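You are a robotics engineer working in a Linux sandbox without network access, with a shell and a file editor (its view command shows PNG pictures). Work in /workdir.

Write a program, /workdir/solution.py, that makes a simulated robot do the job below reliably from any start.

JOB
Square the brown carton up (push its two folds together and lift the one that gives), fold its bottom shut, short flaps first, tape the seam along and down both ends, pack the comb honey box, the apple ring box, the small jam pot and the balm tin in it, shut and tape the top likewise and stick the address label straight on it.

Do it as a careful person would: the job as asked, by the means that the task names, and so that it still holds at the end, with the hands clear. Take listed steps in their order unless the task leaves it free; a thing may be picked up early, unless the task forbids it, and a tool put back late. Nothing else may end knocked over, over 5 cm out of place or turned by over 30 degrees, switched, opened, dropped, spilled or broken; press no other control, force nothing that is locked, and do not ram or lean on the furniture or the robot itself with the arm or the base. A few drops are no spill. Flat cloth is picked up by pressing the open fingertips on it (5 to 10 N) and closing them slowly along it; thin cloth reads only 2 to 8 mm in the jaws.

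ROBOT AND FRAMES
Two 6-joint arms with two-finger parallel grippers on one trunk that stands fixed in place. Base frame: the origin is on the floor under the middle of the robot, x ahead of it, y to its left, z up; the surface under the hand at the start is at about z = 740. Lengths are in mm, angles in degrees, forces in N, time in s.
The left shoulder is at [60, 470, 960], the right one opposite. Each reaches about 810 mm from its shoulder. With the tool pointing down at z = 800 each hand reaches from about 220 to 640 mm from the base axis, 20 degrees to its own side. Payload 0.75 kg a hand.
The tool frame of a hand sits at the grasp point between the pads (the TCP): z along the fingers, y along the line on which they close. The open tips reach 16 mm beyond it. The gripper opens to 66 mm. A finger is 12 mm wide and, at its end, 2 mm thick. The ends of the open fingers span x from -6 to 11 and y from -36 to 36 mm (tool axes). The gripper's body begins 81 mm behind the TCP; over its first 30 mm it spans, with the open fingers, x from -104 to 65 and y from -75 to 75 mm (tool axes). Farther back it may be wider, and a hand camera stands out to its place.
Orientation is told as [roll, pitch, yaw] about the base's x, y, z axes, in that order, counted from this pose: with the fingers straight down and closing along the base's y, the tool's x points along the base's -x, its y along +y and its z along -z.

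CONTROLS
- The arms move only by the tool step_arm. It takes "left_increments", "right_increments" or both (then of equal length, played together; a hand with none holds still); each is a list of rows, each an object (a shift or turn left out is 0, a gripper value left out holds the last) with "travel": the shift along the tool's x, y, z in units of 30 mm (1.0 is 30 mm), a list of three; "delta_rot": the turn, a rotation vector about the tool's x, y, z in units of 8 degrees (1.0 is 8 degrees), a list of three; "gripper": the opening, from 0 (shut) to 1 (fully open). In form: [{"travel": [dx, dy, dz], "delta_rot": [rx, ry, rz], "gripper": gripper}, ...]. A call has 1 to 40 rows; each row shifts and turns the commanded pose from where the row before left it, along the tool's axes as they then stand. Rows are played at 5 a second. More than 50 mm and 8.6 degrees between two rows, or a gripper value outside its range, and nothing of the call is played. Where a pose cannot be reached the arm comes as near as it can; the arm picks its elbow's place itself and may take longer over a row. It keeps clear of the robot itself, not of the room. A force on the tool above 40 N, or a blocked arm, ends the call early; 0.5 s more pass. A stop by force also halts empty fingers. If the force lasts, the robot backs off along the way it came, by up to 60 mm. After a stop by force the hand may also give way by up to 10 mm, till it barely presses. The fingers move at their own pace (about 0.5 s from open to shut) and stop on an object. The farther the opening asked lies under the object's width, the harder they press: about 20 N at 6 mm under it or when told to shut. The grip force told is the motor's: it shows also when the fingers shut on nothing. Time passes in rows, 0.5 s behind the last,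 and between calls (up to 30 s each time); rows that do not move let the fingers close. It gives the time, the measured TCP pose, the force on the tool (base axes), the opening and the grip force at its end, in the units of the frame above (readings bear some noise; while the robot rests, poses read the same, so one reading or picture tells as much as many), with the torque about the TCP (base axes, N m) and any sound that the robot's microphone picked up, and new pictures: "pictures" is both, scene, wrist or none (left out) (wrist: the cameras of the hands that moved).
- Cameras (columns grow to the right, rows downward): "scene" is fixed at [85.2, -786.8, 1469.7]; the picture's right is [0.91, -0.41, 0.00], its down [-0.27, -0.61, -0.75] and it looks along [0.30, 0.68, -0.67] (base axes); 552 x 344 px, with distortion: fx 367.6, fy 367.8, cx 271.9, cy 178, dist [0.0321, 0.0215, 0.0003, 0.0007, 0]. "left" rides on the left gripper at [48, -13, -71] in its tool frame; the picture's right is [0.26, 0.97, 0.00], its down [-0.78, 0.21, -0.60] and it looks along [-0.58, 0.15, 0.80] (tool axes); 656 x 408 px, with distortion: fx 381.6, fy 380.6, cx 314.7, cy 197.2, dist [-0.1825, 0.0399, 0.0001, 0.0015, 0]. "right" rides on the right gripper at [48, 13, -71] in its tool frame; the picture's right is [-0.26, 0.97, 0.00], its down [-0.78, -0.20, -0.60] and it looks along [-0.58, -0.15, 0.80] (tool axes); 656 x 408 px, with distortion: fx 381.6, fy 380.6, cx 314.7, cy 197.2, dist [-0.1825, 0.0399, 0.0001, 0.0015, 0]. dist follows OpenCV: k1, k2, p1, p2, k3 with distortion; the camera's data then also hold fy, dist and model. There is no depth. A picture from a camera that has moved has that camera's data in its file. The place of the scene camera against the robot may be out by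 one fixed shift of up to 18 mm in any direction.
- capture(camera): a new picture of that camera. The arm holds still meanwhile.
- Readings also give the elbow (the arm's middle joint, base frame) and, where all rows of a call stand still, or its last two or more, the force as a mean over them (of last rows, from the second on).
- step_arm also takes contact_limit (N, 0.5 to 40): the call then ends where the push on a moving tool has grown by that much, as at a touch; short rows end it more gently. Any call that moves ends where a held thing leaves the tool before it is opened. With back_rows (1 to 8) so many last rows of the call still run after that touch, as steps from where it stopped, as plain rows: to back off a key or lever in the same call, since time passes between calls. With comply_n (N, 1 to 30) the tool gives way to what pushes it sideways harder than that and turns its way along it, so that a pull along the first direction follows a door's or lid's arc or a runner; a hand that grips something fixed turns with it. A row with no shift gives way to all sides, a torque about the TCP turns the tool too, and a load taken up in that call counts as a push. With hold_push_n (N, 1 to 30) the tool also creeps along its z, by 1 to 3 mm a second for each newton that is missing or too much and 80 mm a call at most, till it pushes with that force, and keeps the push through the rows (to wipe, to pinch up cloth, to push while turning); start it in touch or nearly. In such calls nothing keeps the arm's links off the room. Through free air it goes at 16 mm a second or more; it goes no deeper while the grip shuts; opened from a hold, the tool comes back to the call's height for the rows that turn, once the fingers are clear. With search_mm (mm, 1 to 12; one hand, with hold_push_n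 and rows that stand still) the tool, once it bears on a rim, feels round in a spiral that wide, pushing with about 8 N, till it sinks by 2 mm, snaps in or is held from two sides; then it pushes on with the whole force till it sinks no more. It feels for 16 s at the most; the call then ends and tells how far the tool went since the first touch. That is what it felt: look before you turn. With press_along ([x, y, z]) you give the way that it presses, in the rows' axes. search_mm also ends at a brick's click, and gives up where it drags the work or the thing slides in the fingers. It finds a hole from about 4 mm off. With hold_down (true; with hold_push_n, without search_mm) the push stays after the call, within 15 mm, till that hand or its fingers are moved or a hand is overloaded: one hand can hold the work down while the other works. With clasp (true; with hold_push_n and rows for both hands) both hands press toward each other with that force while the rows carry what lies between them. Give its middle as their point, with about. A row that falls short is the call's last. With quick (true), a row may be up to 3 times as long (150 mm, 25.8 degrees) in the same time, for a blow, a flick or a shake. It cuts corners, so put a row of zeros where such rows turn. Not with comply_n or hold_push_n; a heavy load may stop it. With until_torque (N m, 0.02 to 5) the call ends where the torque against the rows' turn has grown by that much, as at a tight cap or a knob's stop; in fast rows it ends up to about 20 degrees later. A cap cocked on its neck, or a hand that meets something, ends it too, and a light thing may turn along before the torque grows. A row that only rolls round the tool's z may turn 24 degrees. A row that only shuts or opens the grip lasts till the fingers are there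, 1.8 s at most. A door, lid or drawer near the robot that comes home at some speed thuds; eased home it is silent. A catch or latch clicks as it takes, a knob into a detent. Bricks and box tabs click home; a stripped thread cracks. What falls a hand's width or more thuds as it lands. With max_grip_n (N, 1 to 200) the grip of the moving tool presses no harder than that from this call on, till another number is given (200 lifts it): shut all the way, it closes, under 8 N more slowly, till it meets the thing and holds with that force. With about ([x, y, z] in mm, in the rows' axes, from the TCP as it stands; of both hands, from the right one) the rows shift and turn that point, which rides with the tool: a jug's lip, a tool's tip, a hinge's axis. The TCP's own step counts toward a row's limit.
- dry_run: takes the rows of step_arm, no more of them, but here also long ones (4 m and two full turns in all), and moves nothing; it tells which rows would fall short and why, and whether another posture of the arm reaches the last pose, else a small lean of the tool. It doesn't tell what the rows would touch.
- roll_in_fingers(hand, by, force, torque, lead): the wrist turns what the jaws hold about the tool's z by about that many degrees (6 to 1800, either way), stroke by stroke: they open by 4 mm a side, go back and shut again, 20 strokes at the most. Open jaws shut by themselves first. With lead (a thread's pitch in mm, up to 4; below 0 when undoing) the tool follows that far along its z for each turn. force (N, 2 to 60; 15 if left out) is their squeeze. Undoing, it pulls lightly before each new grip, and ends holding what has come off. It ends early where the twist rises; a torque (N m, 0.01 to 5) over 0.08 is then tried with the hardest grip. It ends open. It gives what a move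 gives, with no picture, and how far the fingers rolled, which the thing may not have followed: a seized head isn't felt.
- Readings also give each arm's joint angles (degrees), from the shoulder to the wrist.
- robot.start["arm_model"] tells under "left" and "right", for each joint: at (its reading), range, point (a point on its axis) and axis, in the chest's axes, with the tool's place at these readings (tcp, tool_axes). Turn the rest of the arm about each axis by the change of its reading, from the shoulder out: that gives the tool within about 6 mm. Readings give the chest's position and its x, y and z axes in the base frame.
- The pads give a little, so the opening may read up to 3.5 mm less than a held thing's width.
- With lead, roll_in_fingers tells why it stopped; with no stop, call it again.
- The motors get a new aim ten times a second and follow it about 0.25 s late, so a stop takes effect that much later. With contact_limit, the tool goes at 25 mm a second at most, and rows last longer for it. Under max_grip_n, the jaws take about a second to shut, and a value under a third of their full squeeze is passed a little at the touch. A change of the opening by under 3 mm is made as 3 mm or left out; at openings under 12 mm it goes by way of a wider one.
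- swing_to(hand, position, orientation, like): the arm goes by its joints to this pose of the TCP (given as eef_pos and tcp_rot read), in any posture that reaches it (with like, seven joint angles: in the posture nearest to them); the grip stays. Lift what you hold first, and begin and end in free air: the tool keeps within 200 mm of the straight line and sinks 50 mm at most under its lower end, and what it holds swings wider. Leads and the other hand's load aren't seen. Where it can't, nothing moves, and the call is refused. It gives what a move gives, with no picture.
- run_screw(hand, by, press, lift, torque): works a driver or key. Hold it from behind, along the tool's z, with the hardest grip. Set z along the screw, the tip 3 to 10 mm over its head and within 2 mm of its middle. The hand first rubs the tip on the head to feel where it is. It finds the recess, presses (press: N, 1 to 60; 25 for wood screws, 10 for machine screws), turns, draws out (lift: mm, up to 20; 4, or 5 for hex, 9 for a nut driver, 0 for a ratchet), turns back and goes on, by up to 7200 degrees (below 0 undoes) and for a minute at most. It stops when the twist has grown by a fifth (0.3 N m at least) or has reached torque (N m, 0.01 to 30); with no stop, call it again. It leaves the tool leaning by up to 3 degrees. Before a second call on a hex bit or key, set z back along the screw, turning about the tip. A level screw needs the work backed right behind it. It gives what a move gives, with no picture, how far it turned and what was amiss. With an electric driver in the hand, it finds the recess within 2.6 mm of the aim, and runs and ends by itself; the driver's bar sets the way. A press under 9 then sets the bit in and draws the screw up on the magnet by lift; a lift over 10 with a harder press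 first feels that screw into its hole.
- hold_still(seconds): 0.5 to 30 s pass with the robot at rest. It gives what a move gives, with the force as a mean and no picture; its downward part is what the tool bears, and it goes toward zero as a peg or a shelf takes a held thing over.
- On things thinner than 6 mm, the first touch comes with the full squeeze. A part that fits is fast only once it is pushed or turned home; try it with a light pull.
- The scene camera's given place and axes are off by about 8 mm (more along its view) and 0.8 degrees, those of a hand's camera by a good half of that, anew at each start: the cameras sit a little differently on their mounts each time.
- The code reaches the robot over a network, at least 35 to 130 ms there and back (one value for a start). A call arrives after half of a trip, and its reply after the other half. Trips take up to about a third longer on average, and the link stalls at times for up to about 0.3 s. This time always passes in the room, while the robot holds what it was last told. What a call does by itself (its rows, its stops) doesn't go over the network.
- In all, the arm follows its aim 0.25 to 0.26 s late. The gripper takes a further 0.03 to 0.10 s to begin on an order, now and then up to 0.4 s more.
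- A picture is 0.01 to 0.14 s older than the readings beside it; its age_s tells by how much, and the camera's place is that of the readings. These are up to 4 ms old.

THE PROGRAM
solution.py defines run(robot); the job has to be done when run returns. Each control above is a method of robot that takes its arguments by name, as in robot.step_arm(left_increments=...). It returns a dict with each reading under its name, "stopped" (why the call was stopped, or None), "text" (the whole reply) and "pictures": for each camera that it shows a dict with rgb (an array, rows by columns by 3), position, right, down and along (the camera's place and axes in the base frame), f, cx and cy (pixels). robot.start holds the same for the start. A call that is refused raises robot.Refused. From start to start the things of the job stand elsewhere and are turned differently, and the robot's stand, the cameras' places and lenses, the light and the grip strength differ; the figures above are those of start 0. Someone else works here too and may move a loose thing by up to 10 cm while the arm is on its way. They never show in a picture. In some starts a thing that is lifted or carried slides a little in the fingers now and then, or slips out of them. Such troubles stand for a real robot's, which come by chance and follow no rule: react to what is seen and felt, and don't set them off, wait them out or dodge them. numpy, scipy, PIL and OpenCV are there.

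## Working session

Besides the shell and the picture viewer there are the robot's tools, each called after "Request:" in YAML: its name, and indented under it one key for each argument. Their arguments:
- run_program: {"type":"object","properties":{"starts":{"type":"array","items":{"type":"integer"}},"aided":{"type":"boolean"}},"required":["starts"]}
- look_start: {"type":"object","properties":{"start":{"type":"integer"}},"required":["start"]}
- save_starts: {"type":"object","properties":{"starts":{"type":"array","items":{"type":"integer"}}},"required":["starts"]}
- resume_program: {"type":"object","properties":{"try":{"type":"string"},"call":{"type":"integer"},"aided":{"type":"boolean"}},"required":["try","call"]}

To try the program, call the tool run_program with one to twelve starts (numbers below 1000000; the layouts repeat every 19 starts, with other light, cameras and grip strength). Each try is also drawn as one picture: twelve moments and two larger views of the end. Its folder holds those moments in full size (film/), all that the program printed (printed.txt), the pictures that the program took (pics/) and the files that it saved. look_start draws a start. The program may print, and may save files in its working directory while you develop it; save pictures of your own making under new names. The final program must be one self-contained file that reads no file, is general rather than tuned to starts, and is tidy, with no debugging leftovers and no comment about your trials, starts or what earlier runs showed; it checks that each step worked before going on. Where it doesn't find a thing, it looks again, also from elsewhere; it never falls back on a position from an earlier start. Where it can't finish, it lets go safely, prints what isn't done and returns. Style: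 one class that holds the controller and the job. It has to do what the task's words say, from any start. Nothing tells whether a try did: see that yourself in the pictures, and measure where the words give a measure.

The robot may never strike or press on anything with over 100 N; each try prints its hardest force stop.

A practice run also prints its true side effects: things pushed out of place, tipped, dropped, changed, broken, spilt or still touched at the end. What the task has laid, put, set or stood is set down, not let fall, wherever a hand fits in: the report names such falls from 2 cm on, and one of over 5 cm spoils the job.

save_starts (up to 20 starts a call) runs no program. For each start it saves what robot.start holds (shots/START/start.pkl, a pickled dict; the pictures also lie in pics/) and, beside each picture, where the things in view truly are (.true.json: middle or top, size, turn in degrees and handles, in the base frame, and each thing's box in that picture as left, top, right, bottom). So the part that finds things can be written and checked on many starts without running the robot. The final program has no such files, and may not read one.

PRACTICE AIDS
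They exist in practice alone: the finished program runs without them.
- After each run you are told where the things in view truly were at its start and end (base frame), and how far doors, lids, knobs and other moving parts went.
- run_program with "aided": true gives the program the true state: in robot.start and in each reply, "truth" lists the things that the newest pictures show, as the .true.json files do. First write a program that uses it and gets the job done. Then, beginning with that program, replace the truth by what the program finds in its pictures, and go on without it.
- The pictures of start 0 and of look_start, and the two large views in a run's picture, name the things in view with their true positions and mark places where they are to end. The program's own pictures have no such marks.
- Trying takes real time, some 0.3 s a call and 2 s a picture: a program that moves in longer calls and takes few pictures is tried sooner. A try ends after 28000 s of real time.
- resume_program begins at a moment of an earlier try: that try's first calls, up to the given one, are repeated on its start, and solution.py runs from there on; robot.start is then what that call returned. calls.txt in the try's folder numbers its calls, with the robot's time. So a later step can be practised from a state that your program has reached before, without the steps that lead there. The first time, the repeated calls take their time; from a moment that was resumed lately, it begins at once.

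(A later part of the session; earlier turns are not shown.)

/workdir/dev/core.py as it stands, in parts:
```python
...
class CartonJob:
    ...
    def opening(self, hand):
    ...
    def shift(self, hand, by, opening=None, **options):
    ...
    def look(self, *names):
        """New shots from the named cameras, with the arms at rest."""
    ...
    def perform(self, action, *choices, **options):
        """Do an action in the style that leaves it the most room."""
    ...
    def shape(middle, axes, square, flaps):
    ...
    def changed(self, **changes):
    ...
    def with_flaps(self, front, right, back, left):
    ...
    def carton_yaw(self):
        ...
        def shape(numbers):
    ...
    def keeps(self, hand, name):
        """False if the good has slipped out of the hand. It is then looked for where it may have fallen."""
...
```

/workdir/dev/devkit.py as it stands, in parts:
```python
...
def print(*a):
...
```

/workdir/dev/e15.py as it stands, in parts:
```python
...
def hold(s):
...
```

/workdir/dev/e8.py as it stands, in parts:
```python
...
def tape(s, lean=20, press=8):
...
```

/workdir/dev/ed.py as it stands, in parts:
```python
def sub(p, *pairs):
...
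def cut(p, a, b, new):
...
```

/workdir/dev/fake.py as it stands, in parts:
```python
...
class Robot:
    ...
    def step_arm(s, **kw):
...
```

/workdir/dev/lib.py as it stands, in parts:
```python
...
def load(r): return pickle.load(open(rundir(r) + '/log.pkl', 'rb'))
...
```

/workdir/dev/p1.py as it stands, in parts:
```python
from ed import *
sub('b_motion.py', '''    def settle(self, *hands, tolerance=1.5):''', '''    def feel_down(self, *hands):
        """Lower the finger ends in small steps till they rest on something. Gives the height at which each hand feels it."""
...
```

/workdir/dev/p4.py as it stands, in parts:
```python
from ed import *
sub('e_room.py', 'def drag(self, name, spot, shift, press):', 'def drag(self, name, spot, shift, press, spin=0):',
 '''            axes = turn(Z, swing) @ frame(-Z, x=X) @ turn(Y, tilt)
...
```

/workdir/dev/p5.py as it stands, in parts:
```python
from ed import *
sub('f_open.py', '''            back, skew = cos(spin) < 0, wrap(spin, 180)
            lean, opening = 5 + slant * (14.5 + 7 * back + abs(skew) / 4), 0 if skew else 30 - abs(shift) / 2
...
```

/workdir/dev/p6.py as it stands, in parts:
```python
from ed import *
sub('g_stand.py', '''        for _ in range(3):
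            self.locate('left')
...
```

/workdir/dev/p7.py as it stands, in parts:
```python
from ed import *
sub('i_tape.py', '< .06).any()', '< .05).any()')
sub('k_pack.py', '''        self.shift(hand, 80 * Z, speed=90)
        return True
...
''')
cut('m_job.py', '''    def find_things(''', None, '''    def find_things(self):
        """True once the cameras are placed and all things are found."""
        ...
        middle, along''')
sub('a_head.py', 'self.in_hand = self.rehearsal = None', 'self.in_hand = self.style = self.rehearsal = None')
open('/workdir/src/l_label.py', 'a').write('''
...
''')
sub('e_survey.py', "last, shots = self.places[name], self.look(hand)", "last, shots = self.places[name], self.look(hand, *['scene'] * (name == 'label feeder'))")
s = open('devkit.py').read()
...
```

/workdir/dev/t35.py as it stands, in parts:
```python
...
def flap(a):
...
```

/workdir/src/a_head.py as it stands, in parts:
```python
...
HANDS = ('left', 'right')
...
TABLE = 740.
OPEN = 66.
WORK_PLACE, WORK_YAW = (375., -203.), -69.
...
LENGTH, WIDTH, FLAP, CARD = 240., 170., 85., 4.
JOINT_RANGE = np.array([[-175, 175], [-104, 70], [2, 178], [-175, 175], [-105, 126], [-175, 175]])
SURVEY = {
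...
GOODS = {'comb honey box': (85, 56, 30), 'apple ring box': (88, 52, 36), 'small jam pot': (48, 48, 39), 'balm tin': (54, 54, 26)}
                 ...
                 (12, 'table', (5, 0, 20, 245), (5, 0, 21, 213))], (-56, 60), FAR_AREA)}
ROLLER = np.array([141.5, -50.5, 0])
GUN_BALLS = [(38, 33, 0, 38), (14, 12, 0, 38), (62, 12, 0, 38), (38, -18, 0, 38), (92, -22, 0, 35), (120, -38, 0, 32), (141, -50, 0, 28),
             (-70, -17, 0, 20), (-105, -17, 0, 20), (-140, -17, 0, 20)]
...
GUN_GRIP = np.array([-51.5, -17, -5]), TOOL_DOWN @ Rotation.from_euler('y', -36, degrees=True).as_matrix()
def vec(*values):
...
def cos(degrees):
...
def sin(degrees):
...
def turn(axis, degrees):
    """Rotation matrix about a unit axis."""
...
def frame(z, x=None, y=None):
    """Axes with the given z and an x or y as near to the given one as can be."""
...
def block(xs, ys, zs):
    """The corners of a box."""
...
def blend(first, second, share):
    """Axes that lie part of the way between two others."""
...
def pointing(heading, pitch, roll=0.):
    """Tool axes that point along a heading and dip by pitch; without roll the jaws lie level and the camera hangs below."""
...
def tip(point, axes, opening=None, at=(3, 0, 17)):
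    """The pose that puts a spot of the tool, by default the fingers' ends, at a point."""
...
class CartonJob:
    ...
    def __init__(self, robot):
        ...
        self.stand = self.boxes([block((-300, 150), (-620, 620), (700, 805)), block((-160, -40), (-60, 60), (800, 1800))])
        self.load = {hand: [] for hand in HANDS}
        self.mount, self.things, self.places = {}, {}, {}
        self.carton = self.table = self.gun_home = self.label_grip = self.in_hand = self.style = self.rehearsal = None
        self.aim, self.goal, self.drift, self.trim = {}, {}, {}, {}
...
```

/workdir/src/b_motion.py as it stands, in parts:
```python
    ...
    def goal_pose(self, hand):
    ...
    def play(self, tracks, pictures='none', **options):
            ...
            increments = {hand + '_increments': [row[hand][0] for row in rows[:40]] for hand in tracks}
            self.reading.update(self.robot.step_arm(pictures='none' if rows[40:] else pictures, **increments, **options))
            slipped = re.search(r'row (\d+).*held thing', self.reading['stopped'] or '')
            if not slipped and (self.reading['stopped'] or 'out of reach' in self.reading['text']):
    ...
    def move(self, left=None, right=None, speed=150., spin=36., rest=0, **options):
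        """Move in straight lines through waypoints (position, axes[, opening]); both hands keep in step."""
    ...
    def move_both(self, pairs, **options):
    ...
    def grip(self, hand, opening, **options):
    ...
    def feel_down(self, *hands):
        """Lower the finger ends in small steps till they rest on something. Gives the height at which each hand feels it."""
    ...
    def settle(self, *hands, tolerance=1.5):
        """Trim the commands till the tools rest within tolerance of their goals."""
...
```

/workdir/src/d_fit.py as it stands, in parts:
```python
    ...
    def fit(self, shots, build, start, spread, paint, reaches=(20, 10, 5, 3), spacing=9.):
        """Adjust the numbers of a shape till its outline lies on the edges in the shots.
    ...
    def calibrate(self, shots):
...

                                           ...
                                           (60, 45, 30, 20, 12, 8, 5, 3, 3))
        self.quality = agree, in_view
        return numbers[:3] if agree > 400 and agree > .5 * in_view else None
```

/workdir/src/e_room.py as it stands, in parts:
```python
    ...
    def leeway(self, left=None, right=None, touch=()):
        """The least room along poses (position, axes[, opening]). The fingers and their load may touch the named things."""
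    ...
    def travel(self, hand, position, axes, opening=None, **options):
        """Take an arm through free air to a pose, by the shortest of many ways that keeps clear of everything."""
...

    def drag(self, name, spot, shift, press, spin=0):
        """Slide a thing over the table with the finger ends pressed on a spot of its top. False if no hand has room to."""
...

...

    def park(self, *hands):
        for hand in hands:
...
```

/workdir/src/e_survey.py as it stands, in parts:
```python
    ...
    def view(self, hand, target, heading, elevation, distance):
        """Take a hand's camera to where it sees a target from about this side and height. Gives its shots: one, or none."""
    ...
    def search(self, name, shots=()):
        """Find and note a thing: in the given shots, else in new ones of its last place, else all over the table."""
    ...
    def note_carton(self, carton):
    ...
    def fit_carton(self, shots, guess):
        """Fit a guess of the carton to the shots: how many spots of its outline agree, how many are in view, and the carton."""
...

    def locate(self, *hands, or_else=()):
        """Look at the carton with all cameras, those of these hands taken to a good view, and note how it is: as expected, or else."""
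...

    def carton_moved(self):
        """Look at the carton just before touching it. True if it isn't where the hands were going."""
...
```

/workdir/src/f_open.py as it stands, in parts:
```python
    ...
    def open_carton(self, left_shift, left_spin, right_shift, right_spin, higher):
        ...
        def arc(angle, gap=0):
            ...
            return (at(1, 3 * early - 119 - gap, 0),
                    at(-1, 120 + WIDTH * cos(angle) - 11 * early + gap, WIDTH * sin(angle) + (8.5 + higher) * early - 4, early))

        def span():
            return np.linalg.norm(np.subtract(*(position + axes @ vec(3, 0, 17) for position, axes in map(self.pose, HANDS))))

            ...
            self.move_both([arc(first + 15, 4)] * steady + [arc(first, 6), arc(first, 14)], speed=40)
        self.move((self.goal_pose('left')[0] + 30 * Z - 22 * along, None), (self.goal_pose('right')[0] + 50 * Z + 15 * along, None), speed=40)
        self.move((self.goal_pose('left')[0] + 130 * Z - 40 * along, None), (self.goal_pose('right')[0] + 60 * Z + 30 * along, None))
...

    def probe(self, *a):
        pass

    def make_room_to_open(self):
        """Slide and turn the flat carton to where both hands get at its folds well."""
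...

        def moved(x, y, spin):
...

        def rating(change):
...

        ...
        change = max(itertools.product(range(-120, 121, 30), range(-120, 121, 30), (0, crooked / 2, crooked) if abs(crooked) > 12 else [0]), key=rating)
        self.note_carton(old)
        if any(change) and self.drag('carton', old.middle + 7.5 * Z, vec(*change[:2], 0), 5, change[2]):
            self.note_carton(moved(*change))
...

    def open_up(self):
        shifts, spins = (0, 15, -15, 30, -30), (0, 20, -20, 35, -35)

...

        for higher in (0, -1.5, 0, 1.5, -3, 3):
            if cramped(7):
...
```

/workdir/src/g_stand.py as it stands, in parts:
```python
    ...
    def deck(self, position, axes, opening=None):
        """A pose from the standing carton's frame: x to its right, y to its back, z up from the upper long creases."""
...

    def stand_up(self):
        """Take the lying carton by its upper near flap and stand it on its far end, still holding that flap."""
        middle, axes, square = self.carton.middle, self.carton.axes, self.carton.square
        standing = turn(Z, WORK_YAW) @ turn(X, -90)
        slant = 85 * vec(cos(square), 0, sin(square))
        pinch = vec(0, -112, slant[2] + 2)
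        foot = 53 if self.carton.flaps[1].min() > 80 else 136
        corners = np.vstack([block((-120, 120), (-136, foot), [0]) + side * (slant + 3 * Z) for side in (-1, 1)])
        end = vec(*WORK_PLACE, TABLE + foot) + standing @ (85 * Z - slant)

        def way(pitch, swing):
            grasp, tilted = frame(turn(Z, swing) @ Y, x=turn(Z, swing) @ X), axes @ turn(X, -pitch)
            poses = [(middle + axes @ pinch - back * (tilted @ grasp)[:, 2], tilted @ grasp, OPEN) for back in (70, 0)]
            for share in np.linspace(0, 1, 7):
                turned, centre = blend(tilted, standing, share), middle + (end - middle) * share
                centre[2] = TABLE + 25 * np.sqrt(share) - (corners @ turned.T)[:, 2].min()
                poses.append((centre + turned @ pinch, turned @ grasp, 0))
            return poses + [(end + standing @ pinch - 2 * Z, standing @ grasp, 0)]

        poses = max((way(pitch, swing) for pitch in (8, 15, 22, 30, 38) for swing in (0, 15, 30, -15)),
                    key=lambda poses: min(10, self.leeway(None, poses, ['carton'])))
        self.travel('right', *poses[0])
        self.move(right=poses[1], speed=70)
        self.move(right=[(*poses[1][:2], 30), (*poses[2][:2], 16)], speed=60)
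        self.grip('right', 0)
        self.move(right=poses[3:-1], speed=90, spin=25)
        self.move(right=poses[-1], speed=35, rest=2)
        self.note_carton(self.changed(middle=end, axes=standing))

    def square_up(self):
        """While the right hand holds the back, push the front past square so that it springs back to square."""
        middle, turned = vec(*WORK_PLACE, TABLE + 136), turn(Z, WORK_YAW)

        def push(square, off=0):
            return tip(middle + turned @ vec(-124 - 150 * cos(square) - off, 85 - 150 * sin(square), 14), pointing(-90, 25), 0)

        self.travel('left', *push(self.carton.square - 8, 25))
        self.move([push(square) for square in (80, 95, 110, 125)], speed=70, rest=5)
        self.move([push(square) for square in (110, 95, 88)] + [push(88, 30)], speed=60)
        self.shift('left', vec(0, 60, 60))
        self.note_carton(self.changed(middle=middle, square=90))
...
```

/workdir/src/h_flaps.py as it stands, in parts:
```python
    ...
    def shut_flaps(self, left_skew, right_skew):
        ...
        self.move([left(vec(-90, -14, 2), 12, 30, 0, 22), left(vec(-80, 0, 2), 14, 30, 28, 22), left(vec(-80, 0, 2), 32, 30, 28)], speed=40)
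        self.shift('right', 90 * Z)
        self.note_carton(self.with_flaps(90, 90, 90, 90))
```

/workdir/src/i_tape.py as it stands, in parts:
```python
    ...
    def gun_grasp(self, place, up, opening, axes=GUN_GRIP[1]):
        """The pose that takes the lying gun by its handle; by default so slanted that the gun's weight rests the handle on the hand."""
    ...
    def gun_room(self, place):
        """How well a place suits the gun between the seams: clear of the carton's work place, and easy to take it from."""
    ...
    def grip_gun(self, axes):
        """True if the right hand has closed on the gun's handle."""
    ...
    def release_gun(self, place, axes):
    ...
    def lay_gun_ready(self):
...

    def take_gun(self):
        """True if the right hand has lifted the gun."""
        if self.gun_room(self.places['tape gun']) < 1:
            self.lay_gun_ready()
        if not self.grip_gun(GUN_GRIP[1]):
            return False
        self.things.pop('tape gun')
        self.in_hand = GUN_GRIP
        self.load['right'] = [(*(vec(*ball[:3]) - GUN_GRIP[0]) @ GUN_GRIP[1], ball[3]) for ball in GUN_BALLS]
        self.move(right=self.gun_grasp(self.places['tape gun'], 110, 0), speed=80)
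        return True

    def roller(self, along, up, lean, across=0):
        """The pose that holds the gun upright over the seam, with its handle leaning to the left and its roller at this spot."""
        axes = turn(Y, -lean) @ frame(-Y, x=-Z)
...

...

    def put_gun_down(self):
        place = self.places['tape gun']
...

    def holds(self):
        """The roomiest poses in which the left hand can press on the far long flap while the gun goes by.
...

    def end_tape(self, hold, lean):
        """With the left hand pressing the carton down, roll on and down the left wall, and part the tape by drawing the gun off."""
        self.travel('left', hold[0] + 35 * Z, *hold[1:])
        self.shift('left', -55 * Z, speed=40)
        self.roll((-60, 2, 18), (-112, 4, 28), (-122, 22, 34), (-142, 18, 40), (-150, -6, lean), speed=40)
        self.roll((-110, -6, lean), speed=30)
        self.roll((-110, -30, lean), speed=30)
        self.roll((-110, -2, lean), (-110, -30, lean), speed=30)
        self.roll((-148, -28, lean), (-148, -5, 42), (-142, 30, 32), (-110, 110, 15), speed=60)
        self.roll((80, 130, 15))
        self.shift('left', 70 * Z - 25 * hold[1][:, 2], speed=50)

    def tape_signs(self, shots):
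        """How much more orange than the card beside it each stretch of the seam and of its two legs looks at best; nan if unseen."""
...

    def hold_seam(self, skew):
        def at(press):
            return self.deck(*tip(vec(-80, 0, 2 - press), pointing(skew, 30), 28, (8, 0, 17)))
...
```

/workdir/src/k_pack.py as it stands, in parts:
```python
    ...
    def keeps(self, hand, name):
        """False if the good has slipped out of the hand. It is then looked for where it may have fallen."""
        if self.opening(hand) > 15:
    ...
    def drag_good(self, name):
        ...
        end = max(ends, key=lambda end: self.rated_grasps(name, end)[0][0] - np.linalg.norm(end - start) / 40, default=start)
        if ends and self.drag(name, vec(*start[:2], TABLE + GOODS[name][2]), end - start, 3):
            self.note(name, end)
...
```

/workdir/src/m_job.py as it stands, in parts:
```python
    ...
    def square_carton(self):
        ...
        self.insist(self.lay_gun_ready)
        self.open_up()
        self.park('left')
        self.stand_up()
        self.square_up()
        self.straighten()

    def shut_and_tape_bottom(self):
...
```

```bash
cd /workdir/dev; cat t61.py lib.py mock.py; python3 t61.py 2>&1 | tail -20
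```

```text
from lib import *
import t47
exec(open('tg.py').read(), t47.ns); ns = t47.ns
s, shots, D = offline('062_start29', 'held', ns=[110, 111, 112, 113, 114, 115]); ims = []
x = next(x for x in D['log'] if x['n'] == 115); s.reading = next(x for x in D['log'] if x['n'] == 114)['rep']; s.in_hand = GUN_GRIP
d = t47.Dev.__new__(t47.Dev); d.__dict__.update(s.__dict__); d.robot = SimpleNamespace(T=x['T'])
c, G = ns['truegun'](d); o, Dk = ns['deckof'](d); print('true', (c + G @ ROLLER - o) @ Dk)
base = s.with_flaps(52, 88, 52, 88); print(base.middle)
for pick in ([110], [112], [114], [111], [110, 111], [112, 113], [114, 115], [112, 114, 115], [110, 112, 114, 115]):
    use = [x for x in shots if x.n in pick]; s.carton = base; a, n, s.carton = s.fit_carton(use, base); g = s.fit_gun(use)
    p, R = s.pose('right'); o, Dk = s.deck(0 * Z, np.eye(3))[:2]
    print(pick, a, n, (s.carton.middle - base.middle).round(), round(s.carton_yaw(), 1), s.carton.flaps[0].round(), s.quality, g and (p + R @ ((ROLLER - g[0]) @ g[1]) - o) @ Dk, g and (g[0] - GUN_GRIP[0], turn_vector(g[1] @ GUN_GRIP[1].T)))
from core import *
import pickle, glob, sys, time
np.set_printoptions(precision=1, suppress=True, linewidth=220)
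def rundir(r): return sorted(glob.glob(f'/workdir/runs/{r}'))[-1]
def load(r): return pickle.load(open(rundir(r) + '/log.pkl', 'rb'))
def RPY(*a): return Rotation.from_euler('xyz', a, degrees=True).as_matrix() @ TOOL_DOWN
def offline(r, mark=None, calibrated=True, ns=None):
    D = load(r); s = CartonJob.__new__(CartonJob); s.mount = D['mount']; s.balance = D.get('balance') or {h: np.ones(3) for h in HANDS + ('scene',)}
    if mark: s.__dict__.update(pickle.loads(D['marks'][mark]))
    s.offset = D['offset'] if calibrated else {h: np.zeros(6) for h in HANDS}
    s.mount_error = D['mount_error'] if calibrated else {h: np.zeros(6) for h in HANDS + ('scene',)}
    shots = []
    for x in D['shots']:
        if ns is not None and x['n'] not in ns: continue
        if 'args' not in x:
            x['args'] = (x['name'], dict(rgb=x['rgb'], f=x['focal'][0], fy=x['focal'][1], cx=x['middle'][0], cy=x['middle'][1], dist=x['dist'], position=x['given'][0], right=x['given'][1][:, 0], down=x['given'][1][:, 1], along=x['given'][1][:, 2]), x['joints'], x['openings'])
        if x['args'][1]['rgb'] is None: x['args'][1]['rgb'] = cv2.imread(f"{rundir(r)}/c{x['n']:03d}_{x['args'][0]}.png")[..., ::-1]
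        sh = s.develop(*x['args']); sh.n = x['n']; sh.T = x['T']; shots.append(sh)
    return s, shots, D
def save(im, f='m'): cv2.imwrite(f'/workdir/v/{f}.png', np.clip(im, 0, 255).astype(np.uint8)[..., ::-1] if im.ndim == 3 else np.clip(im, 0, 255).astype(np.uint8))
def tile(ims, cols, scale=1.):
    ims = [cv2.resize(i, None, fx=scale, fy=scale, interpolation=cv2.INTER_AREA if scale < 1 else cv2.INTER_CUBIC) for i in ims]
    H = max(i.shape[0] for i in ims); W = max(i.shape[1] for i in ims); o = np.zeros((H * -(-len(ims) // cols), W * cols, 3), np.uint8)
    for j, i in enumerate(ims): o[j // cols * H:j // cols * H + i.shape[0], j % cols * W:j % cols * W + i.shape[1]] = i if i.ndim == 3 else i[..., None]
    return o
def rq(rep, h):
    r = vec(*rep[h + '_joint angles'])[[0, 1, 3, 4, 5, 6]]; return inverse(h, vec(*rep[h + '_eef_pos']), RPY(*rep[h + '_tcp_rot']), r)
def draw(s, sh, solids, col=(255, 0, 255)):
    im = sh.raw.copy()
    if hasattr(sh, 'seen'): im[~sh.seen] //= 2
    for so in solids:
        cs, _ = cv2.findContours(s.outline(sh, [so]), cv2.RETR_EXTERNAL, cv2.CHAIN_APPROX_SIMPLE); cv2.drawContours(im, cs, -1, col, 1)
    cv2.putText(im, f'{sh.n} {sh.name}', (5, 20), 0, .7, (255, 255, 0), 2); return im
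from lib import *
import traceback
class Mock(CartonJob):
    """records joint tracks, no robot"""
    def __init__(s):
        s.load = {h: [] for h in HANDS}; s.stand = s.boxes([block((-300, 150), (-620, 620), (700, 805)), block((-160, -40), (-60, 60), (800, 1800))]); s.in_hand = GUN_GRIP
        s.offset = {h: np.zeros(6) for h in HANDS}; s.goal = {h: vec(*REST[h]) for h in HANDS}; s.reading = {h + '_grip_width': 66 for h in HANDS}; s.things = {}; s.rec = []; s.tag = ''; s.jump = True; s.rehearsal = None; s.goods = {}
    def read_joints(s, h): return s.goal[h]
    def settle(s, *a, **k): pass
    def mark(s, n): pass
    def travel(s, h, p, R, opening=None, **k):
        if not s.jump: return super().travel(h, p, R, opening, **k)
        q = inverse(h, p, R)
        if joint_margin(q) < 0: raise RuntimeError(f'{h} cannot reach {p.round()}')
        return s.play({h: [(q, opening)]})
    def play(s, tracks, **k):
        if s.rehearsal: return s.rehearse_rows(tracks)
        line = next((f.name for f in traceback.extract_stack()[::-1] if f.name not in ('play', 'move', 'move_both', 'travel', 'shift', 'grip', 'move_joints', 'roll')), 0)
        for step in zip(*tracks.values()):
            for h, (q, o) in zip(tracks, step):
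                s.goal[h] = q
                if o is not None: s.reading[h + '_grip_width'] = o
            s.rec.append((line, dict(s.goal), {h: s.opening(h) for h in HANDS}, list(tracks), {h: list(s.load[h]) for h in HANDS}, dict(s.things)))
        return True
    def worst(s, every=2):
        W = {}; keep = s.load
        for line, Q, O, moved, load, things in s.rec[::every]:
            s.load = load; B = {h: s.arm_balls(h, Q[h], O[h]) for h in HANDS}; a, b = B.values()
            v = {'apart': (np.linalg.norm(a[:, None, :3] - b[None, :, :3], axis=2) - a[:, 3:] - b[:, 3]).min() - 20}
            for h in moved:
                q = Q[h]; c = h[0]; v.update({c + 'lim': joint_margin(q) - 3, c + 'q3': q[2] - 22, c + 'q5': q[4] - 10, c + 'stand': s.gap(B[h], s.stand) - 38, c + 'table': (B[h][8:21, 2] - B[h][8:21, 3]).min() - TABLE - 5})
                for n, so in things.items():
                    if n != 'carton': v[c + n[:9]] = s.gap(B[h], s.boxes(so))
            for k, x in v.items():
                if k not in W or x < W[k][0]: W[k] = (x, line)
        s.load = keep; s.rec = []
        return ' '.join(f'{k}={x:.0f}@{l}' for k, (x, l) in sorted(W.items(), key=lambda i: i[1][0]) if x < 15)
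    def attempt(s, f, *a):
        try: f(*a); return s.worst()
        except RuntimeError as e:
            s.rec = []; return 'FAIL ' + str(e) + ' @' + str([f.lineno for f in traceback.extract_tb(e.__traceback__)][1:3])
def standing(c, yaw, dz, flaps=0):
    s = Mock(); s.note_carton(s.shape(vec(*c, dz - 51), turn(Z, yaw) @ turn(X, -90), 90, [[flaps] * 4, [0 if dz > 900 else 90] * 4])); return s
from lay import layouts
LAY = layouts()
def furnish(s, k, skip=()):
    for n, t in LAY[k].items():
        if n in ('comb honey box', 'apple ring box', 'small jam pot', 'balm tin', 'label feeder', 'red tape gun', 'address label', 'leaflet') and n not in skip:
            h = vec(*t['size']) / 2 + .5; s.things[n] = [vec(*t['centre']) + block(*[(-a, a) for a in h]) @ turn(Z, t['yaw']).T]
            if n == 'leaflet': s.things[n] = [vec(*t['centre']) + block((-210, 210), (-20, 0), (-160, 165)) @ (turn(Z, t['yaw']) @ turn(X, -33)).T]
            if n == 'red tape gun': del s.things[n]; s.things['tape gun'] = [vec(*t['centre']) + b @ turn(Z, t['yaw']).T for b in (block((-17, 93), (-48, 63), (-29, 31)), block((93, 154), (-63, 5), (-29, 29)), block((-154, -17), (-30, -4), (-29, 20)))]
    return s
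def why(s, h, p):
    q = inverse(h, *p[:2])
    if q is None: return 'far'
    b = s.arm_balls(h, q, p[2] if len(p) > 2 and p[2] is not None else 66)
    v = dict(lim=joint_margin(q) - 3, q3=q[2] - 22, q5=q[4] - 10, stand=s.gap(b, s.stand) - 38, table=(b[8:21, 2] - b[8:21, 3]).min() - TABLE - 5)
    for k, so in s.things.items():
        g = [s.gap(x[None], s.boxes(so)) for x in b]; v[f'{k[:9]}#{np.argmin(g)}'] = min(g)
    return ' '.join(f'{k}={x:.0f}' for k, x in sorted(v.items(), key=lambda i: i[1]) if x < 15)
def handpts(pose, n=9):
    """surface samples of the true finger shape and the body"""
    p, R, o = pose; P = []
    for z in np.linspace(17, -66, 28):
        t = min(17 - z, 62); x0, x1 = -2 - .356 * t, 8 + .204 * t; y0, y1 = .095 * t, 1.8 + .425 * t
        P += [(x, sd * (o / 2 + y), z) for x in np.linspace(x0, x1, 4) for y in (y0, y1) for sd in (-1, 1)]
    for b in (((-27, 27), (-76, 76), (-66, -100)), ((-104, 65), (-32, 32), (-70, -140))): P += list(block(*[np.linspace(*r, n) for r in b]))
    return np.c_[p + np.array(P) @ R.T, np.zeros(len(P))]
true [58.1 13.1 99.3]
[ 371.2 -192.6  876. ]
[110] 86 116 [-2.  1.  0.] -69.0 [52. 90. 53. 90.] (75, 105) [60.8 13.2 98.5] (array([-2.5, -0.5,  3.2]), array([-0.3, -2.2,  0. ]))
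[112] 130 146 [-0. -1.  0.] -69.6 [52. 90. 52. 90.] (69, 89) [ 57.6  12.2 102.1] (array([1.3, 0.6, 3.4]), array([ 0. , -2. , -0.4]))
[114] 151 156 [ 0. -1.  0.] -69.7 [52. 90. 53. 90.] (48, 50) [ 57.5  11.9 101.3] (array([ 0.4, -0.4,  2.8]), array([-0.3, -2.2, -0.2]))
[111] 89 99 [ 0. -2.  0.] -69.7 [55. 90. 52. 90.] (43, 80) [60.1 15.6 98.8] (array([-2.9, -2.1,  5.1]), array([ 0.3, -2.5, -0.5]))
[110, 111] 170 216 [-0. -2.  0.] -69.4 [52. 90. 53. 90.] (116, 187) [60.9 11.9 98.3] (array([-3.4, -2.1,  5.9]), array([ 0.8, -1.3, -0.5]))
[112, 113] 217 241 [-0. -1.  0.] -69.6 [52. 90. 53. 90.] (106, 171) [61.1 11.7 99.2] (array([-2.5, -2.6,  4.7]), array([ 0.8, -1.6, -0.5]))
[114, 115] 240 256 [ 0. -1.  0.] -69.8 [52. 90. 52. 90.] (90, 131) [61.6 11.9 99.3] (array([-2.5, -2.7,  5.8]), array([-0. , -1.3, -0.6]))
[112, 114, 115] 367 398 [ 0. -1.  0.] -69.8 [53. 90. 52. 90.] (147, 221) [61.  11.8 99.3] (array([-2.4, -2.7,  4.6]), array([ 0.6, -1.6, -0.4]))
[110, 112, 114, 115] 446 513 [ 0. -2.  0.] -69.6 [53. 90. 53. 90.] (215, 324) [61.4 11.7 98.4] (array([-3.3, -2.2,  4.9]), array([ 0.6, -1.5, -0.8]))
```

```bash
cd /workdir/dev; cp -r ../src /tmp/src_before_ctx; cat > /tmp/e1.py <<'E'
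from ed import *
sub('a_head.py', "        self.load = {hand: [] for hand in HANDS}\n", "        self.load = {hand: [] for hand in HANDS}\n        self.sounds = []\n",
    "JOINT_RANGE =", "SPRUNG, SHUT = (52, 88, 52, 88), (90, 90, 90, 90)\nLEFT_SKEWS, RIGHT_SKEWS = (-12, -17, -7, -22, -27, 7, 12, 17, 22), (0, 6, -6, 12, -12, 18, -18)\nJOINT_RANGE =")
sub('b_motion.py', """            self.reading.update(self.robot.step_arm(pictures='none' if rows[40:] else pictures, **increments, **options))
""", """            reply = self.robot.step_arm(pictures='none' if rows[40:] else pictures, **increments, **options)
            self.reading.update(reply)
            self.sounds += re.findall('rip|snap', reply.get('heard') or '')
""")
sub('d_fit.py', "        self.quality = agree, in_view\n", "")
cut('e_room.py', "    def drag(", "    def park(", '''    def drag(self, name, spots, shift, spin=0):
        """Slide a thing over the table with the finger ends pressed on spots of its top, a hand on each. False if there is no room to."""
        middle = np.mean(spots, axis=0)

        def way(spot, swing, tilt):
            return [tip(middle + share * shift + turn(Z, share * spin) @ (spot - middle) + up * Z, turn(Z, swing) @ frame(-Z, x=X) @ turn(Y, tilt), 16)
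                    for share, up in ((0, 70), (0, 25), (0, 9), (0, -3), (1, -3), (1, 70))]

        def roomiest(hand, spot):
            styles = sorted(itertools.product(range(0, 360, 20), (0, 9, -9)),
                            key=lambda style: abs(style[1]) / 3 - min(15, self.leeway(**{hand: way(spot, *style)})))
            return [way(spot, *style) for style in styles[:10]]

        own = self.things.pop(name)
        teams = [HANDS] if len(spots) > 1 else [['right'], ['left']]
        ways = max((dict(zip(team, ways)) for team in teams for ways in itertools.product(*map(roomiest, team, spots))),
                   key=lambda ways: min(12, self.leeway(**ways)))
        room, self.things[name] = self.leeway(**ways), own
        if room > 0:
            self.park(*(hand for hand in HANDS if hand not in ways or len(ways) > 1))
            for hand, poses in ways.items():
                self.travel(hand, *poses[0])
            self.move(**{hand: poses[1] for hand, poses in ways.items()}, rest=1)
            self.settle(*ways)
            self.move(**{hand: poses[2] for hand, poses in ways.items()}, speed=30, rest=1)
            self.move(**{hand: [(position + (felt - middle[2]) * Z, axes) for position, axes, _ in poses[3:5]]
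                         for (hand, poses), felt in zip(ways.items(), self.feel_down(*ways))}, speed=35, rest=1)
            self.move(**{hand: poses[5] for hand, poses in ways.items()})
        return room > 0

''')
sub('k_pack.py', "self.drag(name, vec(*start[:2], TABLE + GOODS[name][2]), end - start, 3)", "self.drag(name, [vec(*start[:2], TABLE + GOODS[name][2])], end - start)",
    '''        """False if the good has slipped out of the hand.''', '''        """False if a thing has slipped out of the hand.''',
    """            return True
        self.load[hand] = []
        self.grip(hand, OPEN, max_grip_n=200)
        self.search(name)""", """            return True
        self.load[hand], self.in_hand = [], None
        self.grip(hand, OPEN, max_grip_n=200)
        self.search(name)""")
cut('e_survey.py', "    def locate(", "    def carton_moved(", '''    def recognise(self, shots, enough, or_else=()):
        """Note how the shots show the carton: about as expected, or else. False if too little of its outline fits."""
        agree, in_view, carton = max((self.fit_carton(shots, guess) for guess in (self.carton, *or_else)), key=lambda fit: fit[0])
        if agree > enough * max(in_view, 100):
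            self.note_carton(carton)
        return self.carton is carton

    def locate(self, *hands, or_else=()):
        """Look at the carton with all cameras, those of these hands taken to a good view, and note how it is. Gives the shots."""
        shots = []
        for elevation, enough in ((52, .5), (72, .36)):
            for hand in hands:
                shots += self.view(hand, self.carton.middle + 20 * Z, 105 if hand == 'left' else -105, elevation, 430)
            shots += self.look('scene', *(hand for hand in HANDS if hand not in hands))
            if self.recognise(shots, enough, or_else):
                return shots
        raise RuntimeError('the carton is not as it should be')

''')
cut('f_open.py', "        def span():", "        self.move((self.goal_pose('left')[0] + 30 * Z", '''        for hand, pose in zip(HANDS, (at(1, -134, 90), at(-1, 302, 90))):
            self.travel(hand, *pose)
        if not self.rehearsal and self.carton_moved():
            return
        self.move(at(1, -134, 28), at(-1, 302, 28), rest=1)
        self.settle(*HANDS)
        self.move(at(1, -134, 13), at(-1, 302, 13), speed=30, rest=1)
        table = np.minimum(self.feel_down(*HANDS), TABLE + 2.5)
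        self.move(at(1, -129, 2), arc(first, 22)[1], speed=30, rest=1)
        self.settle('right', tolerance=.7)
        if self.move(*arc(first), speed=20, rest=1) and self.move_both([arc(first + angle) for angle in (4, 10, 16, 23, 30)], speed=25):
            self.move_both([arc(angle) for angle in (45, 60, 75, 90, 100) if angle > first + 35], speed=40, rest=3)
        else:
            self.move_both([arc(first, 6), arc(first, 14)], speed=40)
''')
sub('f_open.py', "(8.5 + higher)", "(5 + higher)", "    def probe(self, *a):\n        pass\n\n", "", "(0, -1.5, 0, 1.5, -3, 3)", "(0, -2, 1.5, -3.5, 0, 3)")
cut('f_open.py', "        self.note_carton(old)\n", "    def open_up", '''        gain = rating(change) - rating((0, 0, 0))
        grips = [(old.axes @ (-out, -near, 0), old.axes @ (out, -near, 0)) for out in (130, 95, 160) for near in (0, 45)] + [[0]]
        if gain > 1 and any(self.drag('carton', [old.middle + 7.5 * Z + spot for spot in spots], vec(*change[:2], 0), change[2]) for spots in grips):
            self.note_carton(moved(*change))
            self.locate(*HANDS, or_else=[old])

''')
E
python3 /tmp/e1.py; sed -n '/def make_room_to_open/,/def open_up/p' ../src/f_open.py; grep -h "sq[0-9]" /workdir/runs/059_*/out.txt | head -70 | cut -c1-150
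```

```text
    def make_room_to_open(self):
        """Slide and turn the flat carton to where both hands get at its folds well."""
        old, least = self.carton, min(8, self.clearance('carton') - 1)

        def moved(x, y, spin):
            return self.shape(old.middle + (x, y, 0), turn(Z, spin) @ old.axes, old.square, old.flaps)

        def rating(change):
            for share in (1, .3, .65, 1):
                self.note_carton(moved(*share * vec(*change)))
                if self.clearance('carton') < least or self.on_table(self.carton.middle) < 70:
                    return -np.inf
            room = max(self.rehearse(self.open_carton, (*style, 0, 0, 0), ['carton'])[1] for style in ((0, 0), (-30, 20)))
            return min(room, 14) - np.hypot(*change[:2]) / 30 - abs(change[2]) / 15

        crooked = -85 - self.carton_yaw()
        change = max(itertools.product(range(-120, 121, 30), range(-120, 121, 30), (0, crooked / 2, crooked) if abs(crooked) > 12 else [0]), key=rating)
        self.note_carton(old)
        if any(change) and self.drag('carton', old.middle + 7.5 * Z, vec(*change[:2], 0), 5, change[2]):
            self.note_carton(moved(*change))
            self.locate(*HANDS)

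    def open_up(self):
#40 carton [362 -282] y-91 sq2 95/301 381/400 368/380
#67 carton [362 -284] y-91 sq2 65/290 369/382 368/381
#93 carton [362 -284] y-92 sq2 68/285 375/383 368/380
#120 carton [360 -285] y-92 sq3 73/286 382/396 365/385
#146 carton [361 -275] y-93 sq2 69/285 367/383 361/377
#172 carton [361 -279] y-93 sq2 74/284 370/384 370/381
#53 carton [441 -275] y-55 sq2 126/301 380/389 370/376
#80 carton [444 -279] y-55 sq3 134/314 374/385 369/384
#95 carton [442 -256] y-58 sq2 316/328
#121 carton [445 -262] y-58 sq2 142/301 371/376 368/375
#136 carton [470 -235] y-60 sq2 328/340
#162 carton [474 -241] y-60 sq2 142/315 357/373 362/375 [1 1 0 9] true[0 0 0 0 0 0 0 0]
#188 carton [426 -217] y-67 sq48 293/311 289/309 107/353
#212 carton [422 -246] y-66 sq69 251/287 248/289 68/350
#225 carton [380 -215] y-70 sq98 188/237
#228 carton [367 -189] y-69 sq89 172/221
#234 carton [371 -196] y-69 sq83 280/331
#242 carton [372 -196] y-70 sq88 270/329 [-1 48 -2 47] true[-2 49 -2 48 1 0 0 0]
#265 carton [373 -197] y-71 sq89 221/301
#302 carton [372 -190] y-72 sq90 273/315
#306 carton [372 -191] y-72 sq90 169/222
#342 carton [369 -188] y-71 sq90 267/309
#346 carton [368 -188] y-71 sq90 145/216
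#385 carton [374 -184] y-70 sq90 261/305
#389 carton [373 -184] y-70 sq90 138/216
#32 carton [288 -347] y-94 sq2 224/300
#59 carton [295 -352] y-91 sq2 74/303 286/354 296/363 [7 4 11 -2] true[1 0 1 -1 0 0 0 0]
#85 carton [298 -356] y-89 sq3 88/275 273/323 261/321
#103 carton [362 -294] y-89 sq3 284/302
#129 carton [364 -298] y-89 sq3 64/270 324/343 316/332
#153 carton [365 -302] y-88 sq3 62/268 321/332 319/327
#179 carton [367 -306] y-88 sq3 65/281 325/344 321/338
#203 carton [367 -312] y-87 sq3 62/275 319/340 315/337
#40 carton [446 -204] y-99 sq2 266/292
#66 carton [448 -203] y-98 sq3 76/296 317/363 316/367
#89 carton [449 -203] y-98 sq3 74/239 322/362 321/368
#116 carton [450 -202] y-98 sq3 72/296 321/365 319/361
#142 carton [449 -205] y-96 sq3 81/320 317/360 311/355
#165 carton [446 -200] y-94 sq52 203/254 204/258 75/361
#178 carton [377 -206] y-69 sq90 154/224
#183 carton [377 -206] y-69 sq90 228/324
#191 carton [376 -206] y-69 sq89 196/309 [1 49 2 49] true[1 48 1 49 0 0 0 0]
#213 carton [375 -202] y-69 sq89 124/223
#261 carton [383 -192] y-72 sq89 255/378 [90 90 90 90] true[52 88 52 88 1 0 1 0]
#267 carton [388 -199] y-71 sq90 139/378 311/758 [90 90 90 90] true[57 88 59 88 0 0 2 0]
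#308 carton [375 -196] y-68 sq90 285/389
#312 carton [376 -195] y-68 sq90 157/297
#350 carton [374 -193] y-67 sq90 267/382
#355 carton [391 -195] y-71 sq90 278/407
#370 carton [409 -214] y-81 sq90 276/365 [1 0 0 0] true[88 90 89 90 0 0 0 0]
#379 carton [375 -208] y-69 sq90 99/171
#384 carton [374 -206] y-68 sq90 193/324
#532 carton [378 -205] y-68 sq90 215/306
#540 carton [377 -204] y-69 sq90 252/340 [1 49 0 45] true[0 48 1 46 88 90 88 90]
#563 carton [375 -200] y-68 sq90 201/279
#609 carton [381 -196] y-70 sq90 318/435 [90 90 90 90] true[52 87 52 87 89 90 89 90]
#617 carton [387 -206] y-69 sq90 190/435 385/855 [90 90 90 90] true[53 88 53 88 89 90 89 90]
#660 carton [302 -38] y-69 sq90 217/373 [90 90 90 90] true[50 87 51 87 89 90 89 90]
#668 carton [309 -49] y-67 sq90 157/422 324/866 [90 90 90 90] true[53 88 54 88 89 90 89 90]
#53 carton [396 -252] y-71 sq2 88/304 343/390 343/392
#78 carton [391 -253] y-73 sq2 51/330 333/384 334/386
#104 carton [391 -256] y-73 sq2 56/330 335/393 342/396
#128 carton [392 -261] y-73 sq2 59/343 346/403 346/402
#154 carton [398 -260] y-70 sq60 248/317 236/308 66/370
#167 carton [385 -221] y-69 sq102 201/247
#170 carton [369 -187] y-69 sq82 150/243 err[1 -1 -5 0 0]
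#176 carton [369 -192] y-69 sq83 240/332
#184 carton [367 -195] y-70 sq91 233/338 [0 48 -2 49] true[-2 48 -1 48 1 0 0 0]
#207 carton [366 -194] y-69 sq90 173/247
#243 carton [365 -187] y-70 sq90 309/365Traceback (most recent call last):
  File "/tmp/e1.py", line 1, in <module>
    from ed import *
ModuleNotFoundError: No module named 'ed'
```

```bash
cd /workdir/dev; export PYTHONPATH=/workdir/dev; python3 /tmp/e1.py; cat > /tmp/e2.py <<'E'
from ed import *
sub('f_open.py', "        gain = rating(change) - rating((0, 0, 0))\n", "        gain = rating(change) - rating((0, 0, 0))\n        self.note_carton(old)\n")
cut('g_stand.py', "    def stand_up(", None, '''    def stand_up(self):
        """Take the lying carton by its upper near flap and stand it on its far end, still holding that flap."""
        middle, axes, square = self.carton.middle, self.carton.axes, self.carton.square
        standing = turn(Z, WORK_YAW) @ turn(X, -90)
        slant = 85 * vec(cos(square), 0, sin(square))
        pinch = vec(0, -112, slant[2] + 2)
        foot = 53 if self.carton.flaps[1].min() > 80 else 136
        corners = np.vstack([block((-120, 120), (-136, foot), [0]) + side * (slant + 3 * Z) for side in (-1, 1)])
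        end = vec(*WORK_PLACE, TABLE + foot) + standing @ (85 * Z - slant)

        def way(pitch, swing):
            grasp, tilted = frame(turn(Z, swing) @ Y, x=turn(Z, swing) @ X), axes @ turn(X, -pitch)
            poses = [(middle + axes @ pinch - back * (tilted @ grasp)[:, 2], tilted @ grasp, OPEN) for back in (70, 0)]
            for share in np.linspace(0, 1, 7):
                turned, centre = blend(tilted, standing, share), middle + (end - middle) * share
                centre[2] = TABLE + 25 * np.sqrt(share) - (corners @ turned.T)[:, 2].min()
                poses.append((centre + turned @ pinch, turned @ grasp, 0))
            return poses + [(end + standing @ pinch - 2 * Z, standing @ grasp, 0)]

        poses = way(*max(itertools.product((8, 15, 22, 27), (0, 15, 30, -15)),
                         key=lambda style: min(10, self.leeway(None, way(*style), ['carton'])) - max(0, style[0] - 22)))
        self.park('left')
        self.travel('right', *poses[0])
        self.move(right=poses[1], speed=70)
        self.move(right=[(*poses[1][:2], 30), (*poses[2][:2], 16)], speed=60)
        self.grip('right', 0)
        self.move(right=poses[3:-1], speed=90, spin=25)
        self.move(right=poses[-1], speed=35, rest=2)
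        self.note_carton(self.changed(middle=end, axes=standing))

    def take_by_flap(self, side, tilt):
        """Pinch the standing carton's far or near flap from above."""
        def at(up):
            slant = vec(cos(self.carton.square), sin(self.carton.square), 0)
            return self.deck(side * 87 * slant + (61 + up) * Z, frame(-Z, x=X) @ turn(Y, tilt), OPEN)

        self.travel('right', *at(70))
        self.move(right=at(0), speed=70)
        self.grip('right', 0)

    def hold_upright(self, sides):
        """True if the carton stands and the right hand holds it by a long flap on one of these sides."""
        before = self.carton
        if before.axes[2, 2] > .5:
            self.stand_up()
        else:
            self.perform(self.take_by_flap, sides, (0, 15, -15, 30, -30))
        if self.opening('right') > 1:
            return True
        self.release_flap(before, self.shape(np.r_[WORK_PLACE, before.middle[2]], before.axes, before.square, before.flaps))
        return False

    def release_flap(self, *or_else):
        self.grip('right', 40)
        position, axes = self.goal_pose('right')
        self.move(right=max(((position + 65 * Z + along * self.carton.axes[:, 0], axes) for along in (0, 30, 60, 90)),
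                            key=lambda pose: min(8, self.leeway(right=pose, touch=['carton']))), speed=70)
        self.locate(*HANDS, or_else=or_else)

    def square_up(self):
        """While the right hand holds the back, push the front past square so that it springs back to square."""
        first = self.carton.square
        middle = self.carton.middle + 85 * self.carton.axes @ vec(cos(first), 0, sin(first) - 1)

        def push(square, off=0):
            return tip(middle + self.carton.axes @ vec(-124 - 150 * cos(square) - off, -14, 85 - 150 * sin(square)), pointing(-90, 25), 0)

        self.travel('left', *push(first - 8, 25))
        self.move([push(square) for square in (80, 95, 110, 125)], speed=70, rest=5)
        self.move([push(square) for square in (110, 95, 88)] + [push(88, 30)], speed=60)
        self.shift('left', vec(0, 60, 60))
        self.note_carton(self.changed(middle=middle, square=90))

    def misplaced(self, slack):
        """How many times the slack, in mm and thirds of a degree, the standing carton is off its work place."""
        return max(np.linalg.norm(self.carton.middle[:2] - WORK_PLACE), 3 * abs(self.carton_yaw() - WORK_YAW)) / slack

    def straighten(self, *slacks):
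        """Slide the carton, which the right hand holds by a flap, till it is within the slack of its work place."""
        for slack in slacks:
            self.locate('left')
            if self.misplaced(slack) < 1:
                break
            carton, (position, axes) = self.carton, self.goal_pose('right')
            middle, turned = vec(*WORK_PLACE, carton.middle[2]), turn(Z, WORK_YAW - self.carton_yaw())
            self.move(right=(middle + turned @ (position - carton.middle), turned @ axes), speed=30, spin=10, rest=2)
            self.note_carton(self.changed(middle=middle, axes=turned @ carton.axes))

    def set_upright(self):
        """True once the open carton stands square on its work place."""
        lying, skewed = self.carton.axes[2, 2] > .5, self.carton.square < 78
        if lying or skewed or self.misplaced(17) > 1:
            if not self.hold_upright([1] if skewed else (-1, 1)):
                return False
            if skewed:
                self.straighten(*[45] * (not lying))
                self.square_up()
            self.straighten(7, 11)
            self.release_flap()
        return self.carton.square >= 78 and self.misplaced(17) <= 1
''')
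cut('h_flaps.py', "        self.shift('right', 90 * Z)\n", None, '''        self.shift('right', 90 * Z)
        self.shift('left', 90 * Z, speed=70)
        self.note_carton(self.with_flaps(*SPRUNG))

    def fold_flaps(self):
        """True once the long flaps lie over the short ones. They spring half open again till they are taped."""
        self.insist(self.set_upright)
        if self.carton.flaps[0, 1::2].min() < 30:
            self.perform(self.crease_short_flaps, LEFT_SKEWS, RIGHT_SKEWS)
            self.locate(*HANDS)
        self.perform(self.shut_flaps, LEFT_SKEWS, RIGHT_SKEWS)
        self.locate(*HANDS, or_else=[self.with_flaps(front, 55, back, 55) for front, back in ((0, 0), (50, 0))])
        return self.carton.flaps[0].min() > 35
''')
cut('i_tape.py', "    def take_gun(", "    def roller(", '''    def take_gun(self):
        """True if the right hand has lifted the gun."""
        self.search('tape gun')
        if self.gun_room(self.places['tape gun']) < 1:
            self.lay_gun_ready()
        if not self.grip_gun(GUN_GRIP[1]):
            return False
        self.things.pop('tape gun')
        self.in_hand = GUN_GRIP
        self.load['right'] = [(*(vec(*ball[:3]) - GUN_GRIP[0]) @ GUN_GRIP[1], ball[3]) for ball in GUN_BALLS]
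        self.move(right=self.gun_grasp(self.places['tape gun'], 110, 0), speed=80)
        return self.keeps('right', 'tape gun')

''')
sub('i_tape.py', "        self.quality = agree, in_view\n", "")
cut('i_tape.py', "    def put_gun_down(", "    def holds(", '''    def aim_gun(self):
        """Hold the gun over the seam, and see both how the carton stands and how the gun hangs. True if that has worked."""
        if not self.in_hand and not self.take_gun():
            return False
        self.travel('right', *self.roller(60, 100, 15), rest=2)
        if not self.keeps('right', 'tape gun'):
            return False
        shots = []
        for elevation in (34, 20, 50):
            shots += self.view('left', self.deck(vec(40, 0, 80), Z)[0], self.carton_yaw() + 180, elevation, 380) + self.look('scene')
            grip = self.recognise(shots, .45, [self.with_flaps(*flaps) for flaps in (SPRUNG, SHUT)]) and self.fit_gun(shots)
            if grip:
                self.in_hand = grip
                return True
        self.put_gun_down()
        self.locate(*HANDS)
        return False

    def put_gun_down(self):
        place = self.places['tape gun']
        self.park('left')
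        self.travel('right', *self.gun_grasp(place, 90, 0))
        if self.keeps('right', 'tape gun'):
            self.move(right=self.gun_grasp(place, 25, 0), rest=1)
            self.settle('right')
            self.move(right=self.gun_grasp(place, -5, 0), speed=30)
            self.in_hand, self.load['right'] = None, []
            self.release_gun(place, GUN_GRIP[1])

    def hold_seam(self, skew):
        """Press both long flaps shut with the left hand, a finger on each."""
        def at(press):
            return self.deck(*tip(vec(-80, 0, 2 - press), pointing(skew, 30), 50, (8, 0, 17)))

        self.travel('left', *at(-80))
        self.move(at(-55))
        self.move(at(32), speed=45)
        self.note_carton(self.with_flaps(*SHUT))

    def roll(self, *spots, **options):
        """Take the roller through spots. Gives what is heard: a rip for each stretch of tape that runs off, a snap where it parts."""
        self.sounds = []
        self.move(right=[self.roller(*spot) for spot in spots], **options)
        return self.sounds

    def start_tape(self, lean):
        """Roll the tape up the right wall and along the seam as far as the left hand. True if it is heard to run off."""
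        self.travel('right', *self.roller(165, 45, lean + 12))
        self.roll((152, -31, lean), rest=1)
        self.settle('right')
        self.roll((110, -31, lean), (112, -6, lean), (110, -33, lean), speed=30)
        self.roll((113, -6, lean), speed=30)
        heard = self.roll((140, -2, lean + 1), (138, 18, lean + 4), (124, 26, lean + 5), (110, 22, lean + 5),
                          (110, 2, lean + 3, PRESS_SWAY), (0, 2, 15, PRESS_SWAY), speed=40)
        self.shift('left', 60 * Z)
        if self.rehearsal or len(heard) > 1 and 'snap' not in heard:
            return True
        self.roll((10, 60, 15), (60, 150, 15), speed=60)
        return False

''')
cut('i_tape.py', "    def end_tape(", "    def tape_signs(", '''    def end_tape(self, hold, lean):
        """With the left hand pressing the carton down, roll on and down the left wall, where the blade parts the tape."""
        self.travel('left', hold[0] + 35 * Z, *hold[1:])
        self.shift('left', -55 * Z, speed=40)
        self.roll((-60, 2, 18, PRESS_SWAY), (-112, 4, 28, PRESS_SWAY), (-122, 22, 34), (-142, 18, 40), (-150, -6, lean), speed=40)
        self.roll((-113, -6, lean), speed=30)
        if 'snap' not in self.roll((-113, -31, lean), speed=30):
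            self.roll((-110, -2, lean), (-110, -31, lean), speed=30)
        self.roll((-148, -28, lean), (-148, -5, 42), (-142, 30, 32), (-110, 110, 15), speed=60)
        self.roll((80, 130, 15))
        self.shift('left', 70 * Z - 25 * hold[1][:, 2], speed=50)

''')
cut('i_tape.py', "    def hold_seam(self, skew):\n        def at", None, '''    def run_tape(self):
        """True if the gun has laid its tape from end to end."""
        self.insist(self.aim_gun)
        self.perform(self.hold_seam, LEFT_SKEWS)
        if not self.perform(self.start_tape, (12, 16, 8, 4)):
            return False
        self.perform(self.end_tape, self.holds(), (47, 44, 50))
        self.put_gun_down()
        return True

    def bare_stretches(self):
        """Look at the seam and at both end walls. Gives, for each stretch that should be taped, whether it is seen to be bare."""
        shots = self.locate(*HANDS, or_else=[self.with_flaps(*SPRUNG)])
        for hand, side in zip(HANDS, (-1, 1)):
            shots += self.view(hand, self.deck(vec(124 * side, 0, -20), Z)[0], self.carton_yaw() + 90 - 90 * side, 25, 300)
        return (self.tape_signs(shots) < .05) | (self.carton.flaps[0].min() < 75)

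    def close_end(self):
        """Shut the upper end of the standing carton and tape it."""
        self.insist(self.fold_flaps)
        for _ in range(3):
            self.insist(self.run_tape)
            bare = self.bare_stretches()
            if not bare.any():
                return
        if bare[:-4].any():
            raise RuntimeError('the tape does not stick')
        print('The tape may not reach down both ends.')
''')
sub('a_head.py', "ROLLER = np.array([141.5, -50.5, 0])\n", "ROLLER, PRESS_SWAY = np.array([141.5, -50.5, 0]), -8.\n")
sub('m_job.py', """        self.open_up()
        self.park('left')
        self.stand_up()
        self.square_up()
        self.straighten()
""", """        self.open_up()
        self.insist(self.set_upright)
""", """        self.locate(*HANDS)
        self.park('left')
        self.stand_up()
        self.straighten()
""", """        self.locate(*HANDS)
        self.insist(self.set_upright)
""")
E
python3 /tmp/e2.py; python3 mk.py; python3 -c "import core"
```

```text
Traceback (most recent call last):
  File "<string>", line 1, in <module>
    import core
  File "/workdir/dev/core.py", line 11, in <module>
    import cv2
ModuleNotFoundError: No module named 'cv2'
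```

```bash
cd /workdir/dev; echo $PYTHONPATH; python3 -c "import core"; sed -n '/def close_end/,$p' ../src/i_tape.py; grep -n "def " ../src/i_tape.py
```

```text
    def close_end(self):
        """Shut the upper end of the standing carton and tape it."""
        self.insist(self.fold_flaps)
        for _ in range(3):
            self.insist(self.run_tape)
            bare = self.bare_stretches()
            if not bare.any():
                return
        if bare[:-4].any():
            raise RuntimeError('the tape does not stick')
        print('The tape may not reach down both ends.')
4:    def gun_grasp(self, place, up, opening, axes=GUN_GRIP[1]):
8:    def gun_room(self, place):
17:    def grip_gun(self, axes):
33:    def release_gun(self, place, axes):
39:    def slide_gun(self, place):
47:    def gun_place(self):
51:        def rating(place):
58:    def lay_gun_ready(self):
64:    def take_gun(self):
77:    def roller(self, along, up, lean, across=0):
82:    def tape_on_anything(self, shot):
86:    def fit_gun(self, shots):
90:        def grip(numbers):
93:        def build(numbers):
99:    def aim_gun(self):
117:    def put_gun_down(self):
128:    def hold_seam(self, skew):
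130:        def at(press):
138:    def roll(self, *spots, **options):
144:    def start_tape(self, lean):
159:    def holds(self):
169:    def end_tape(self, hold, lean):
181:    def tape_signs(self, shots):
194:    def run_tape(self):
204:    def bare_stretches(self):
211:    def close_end(self):
```

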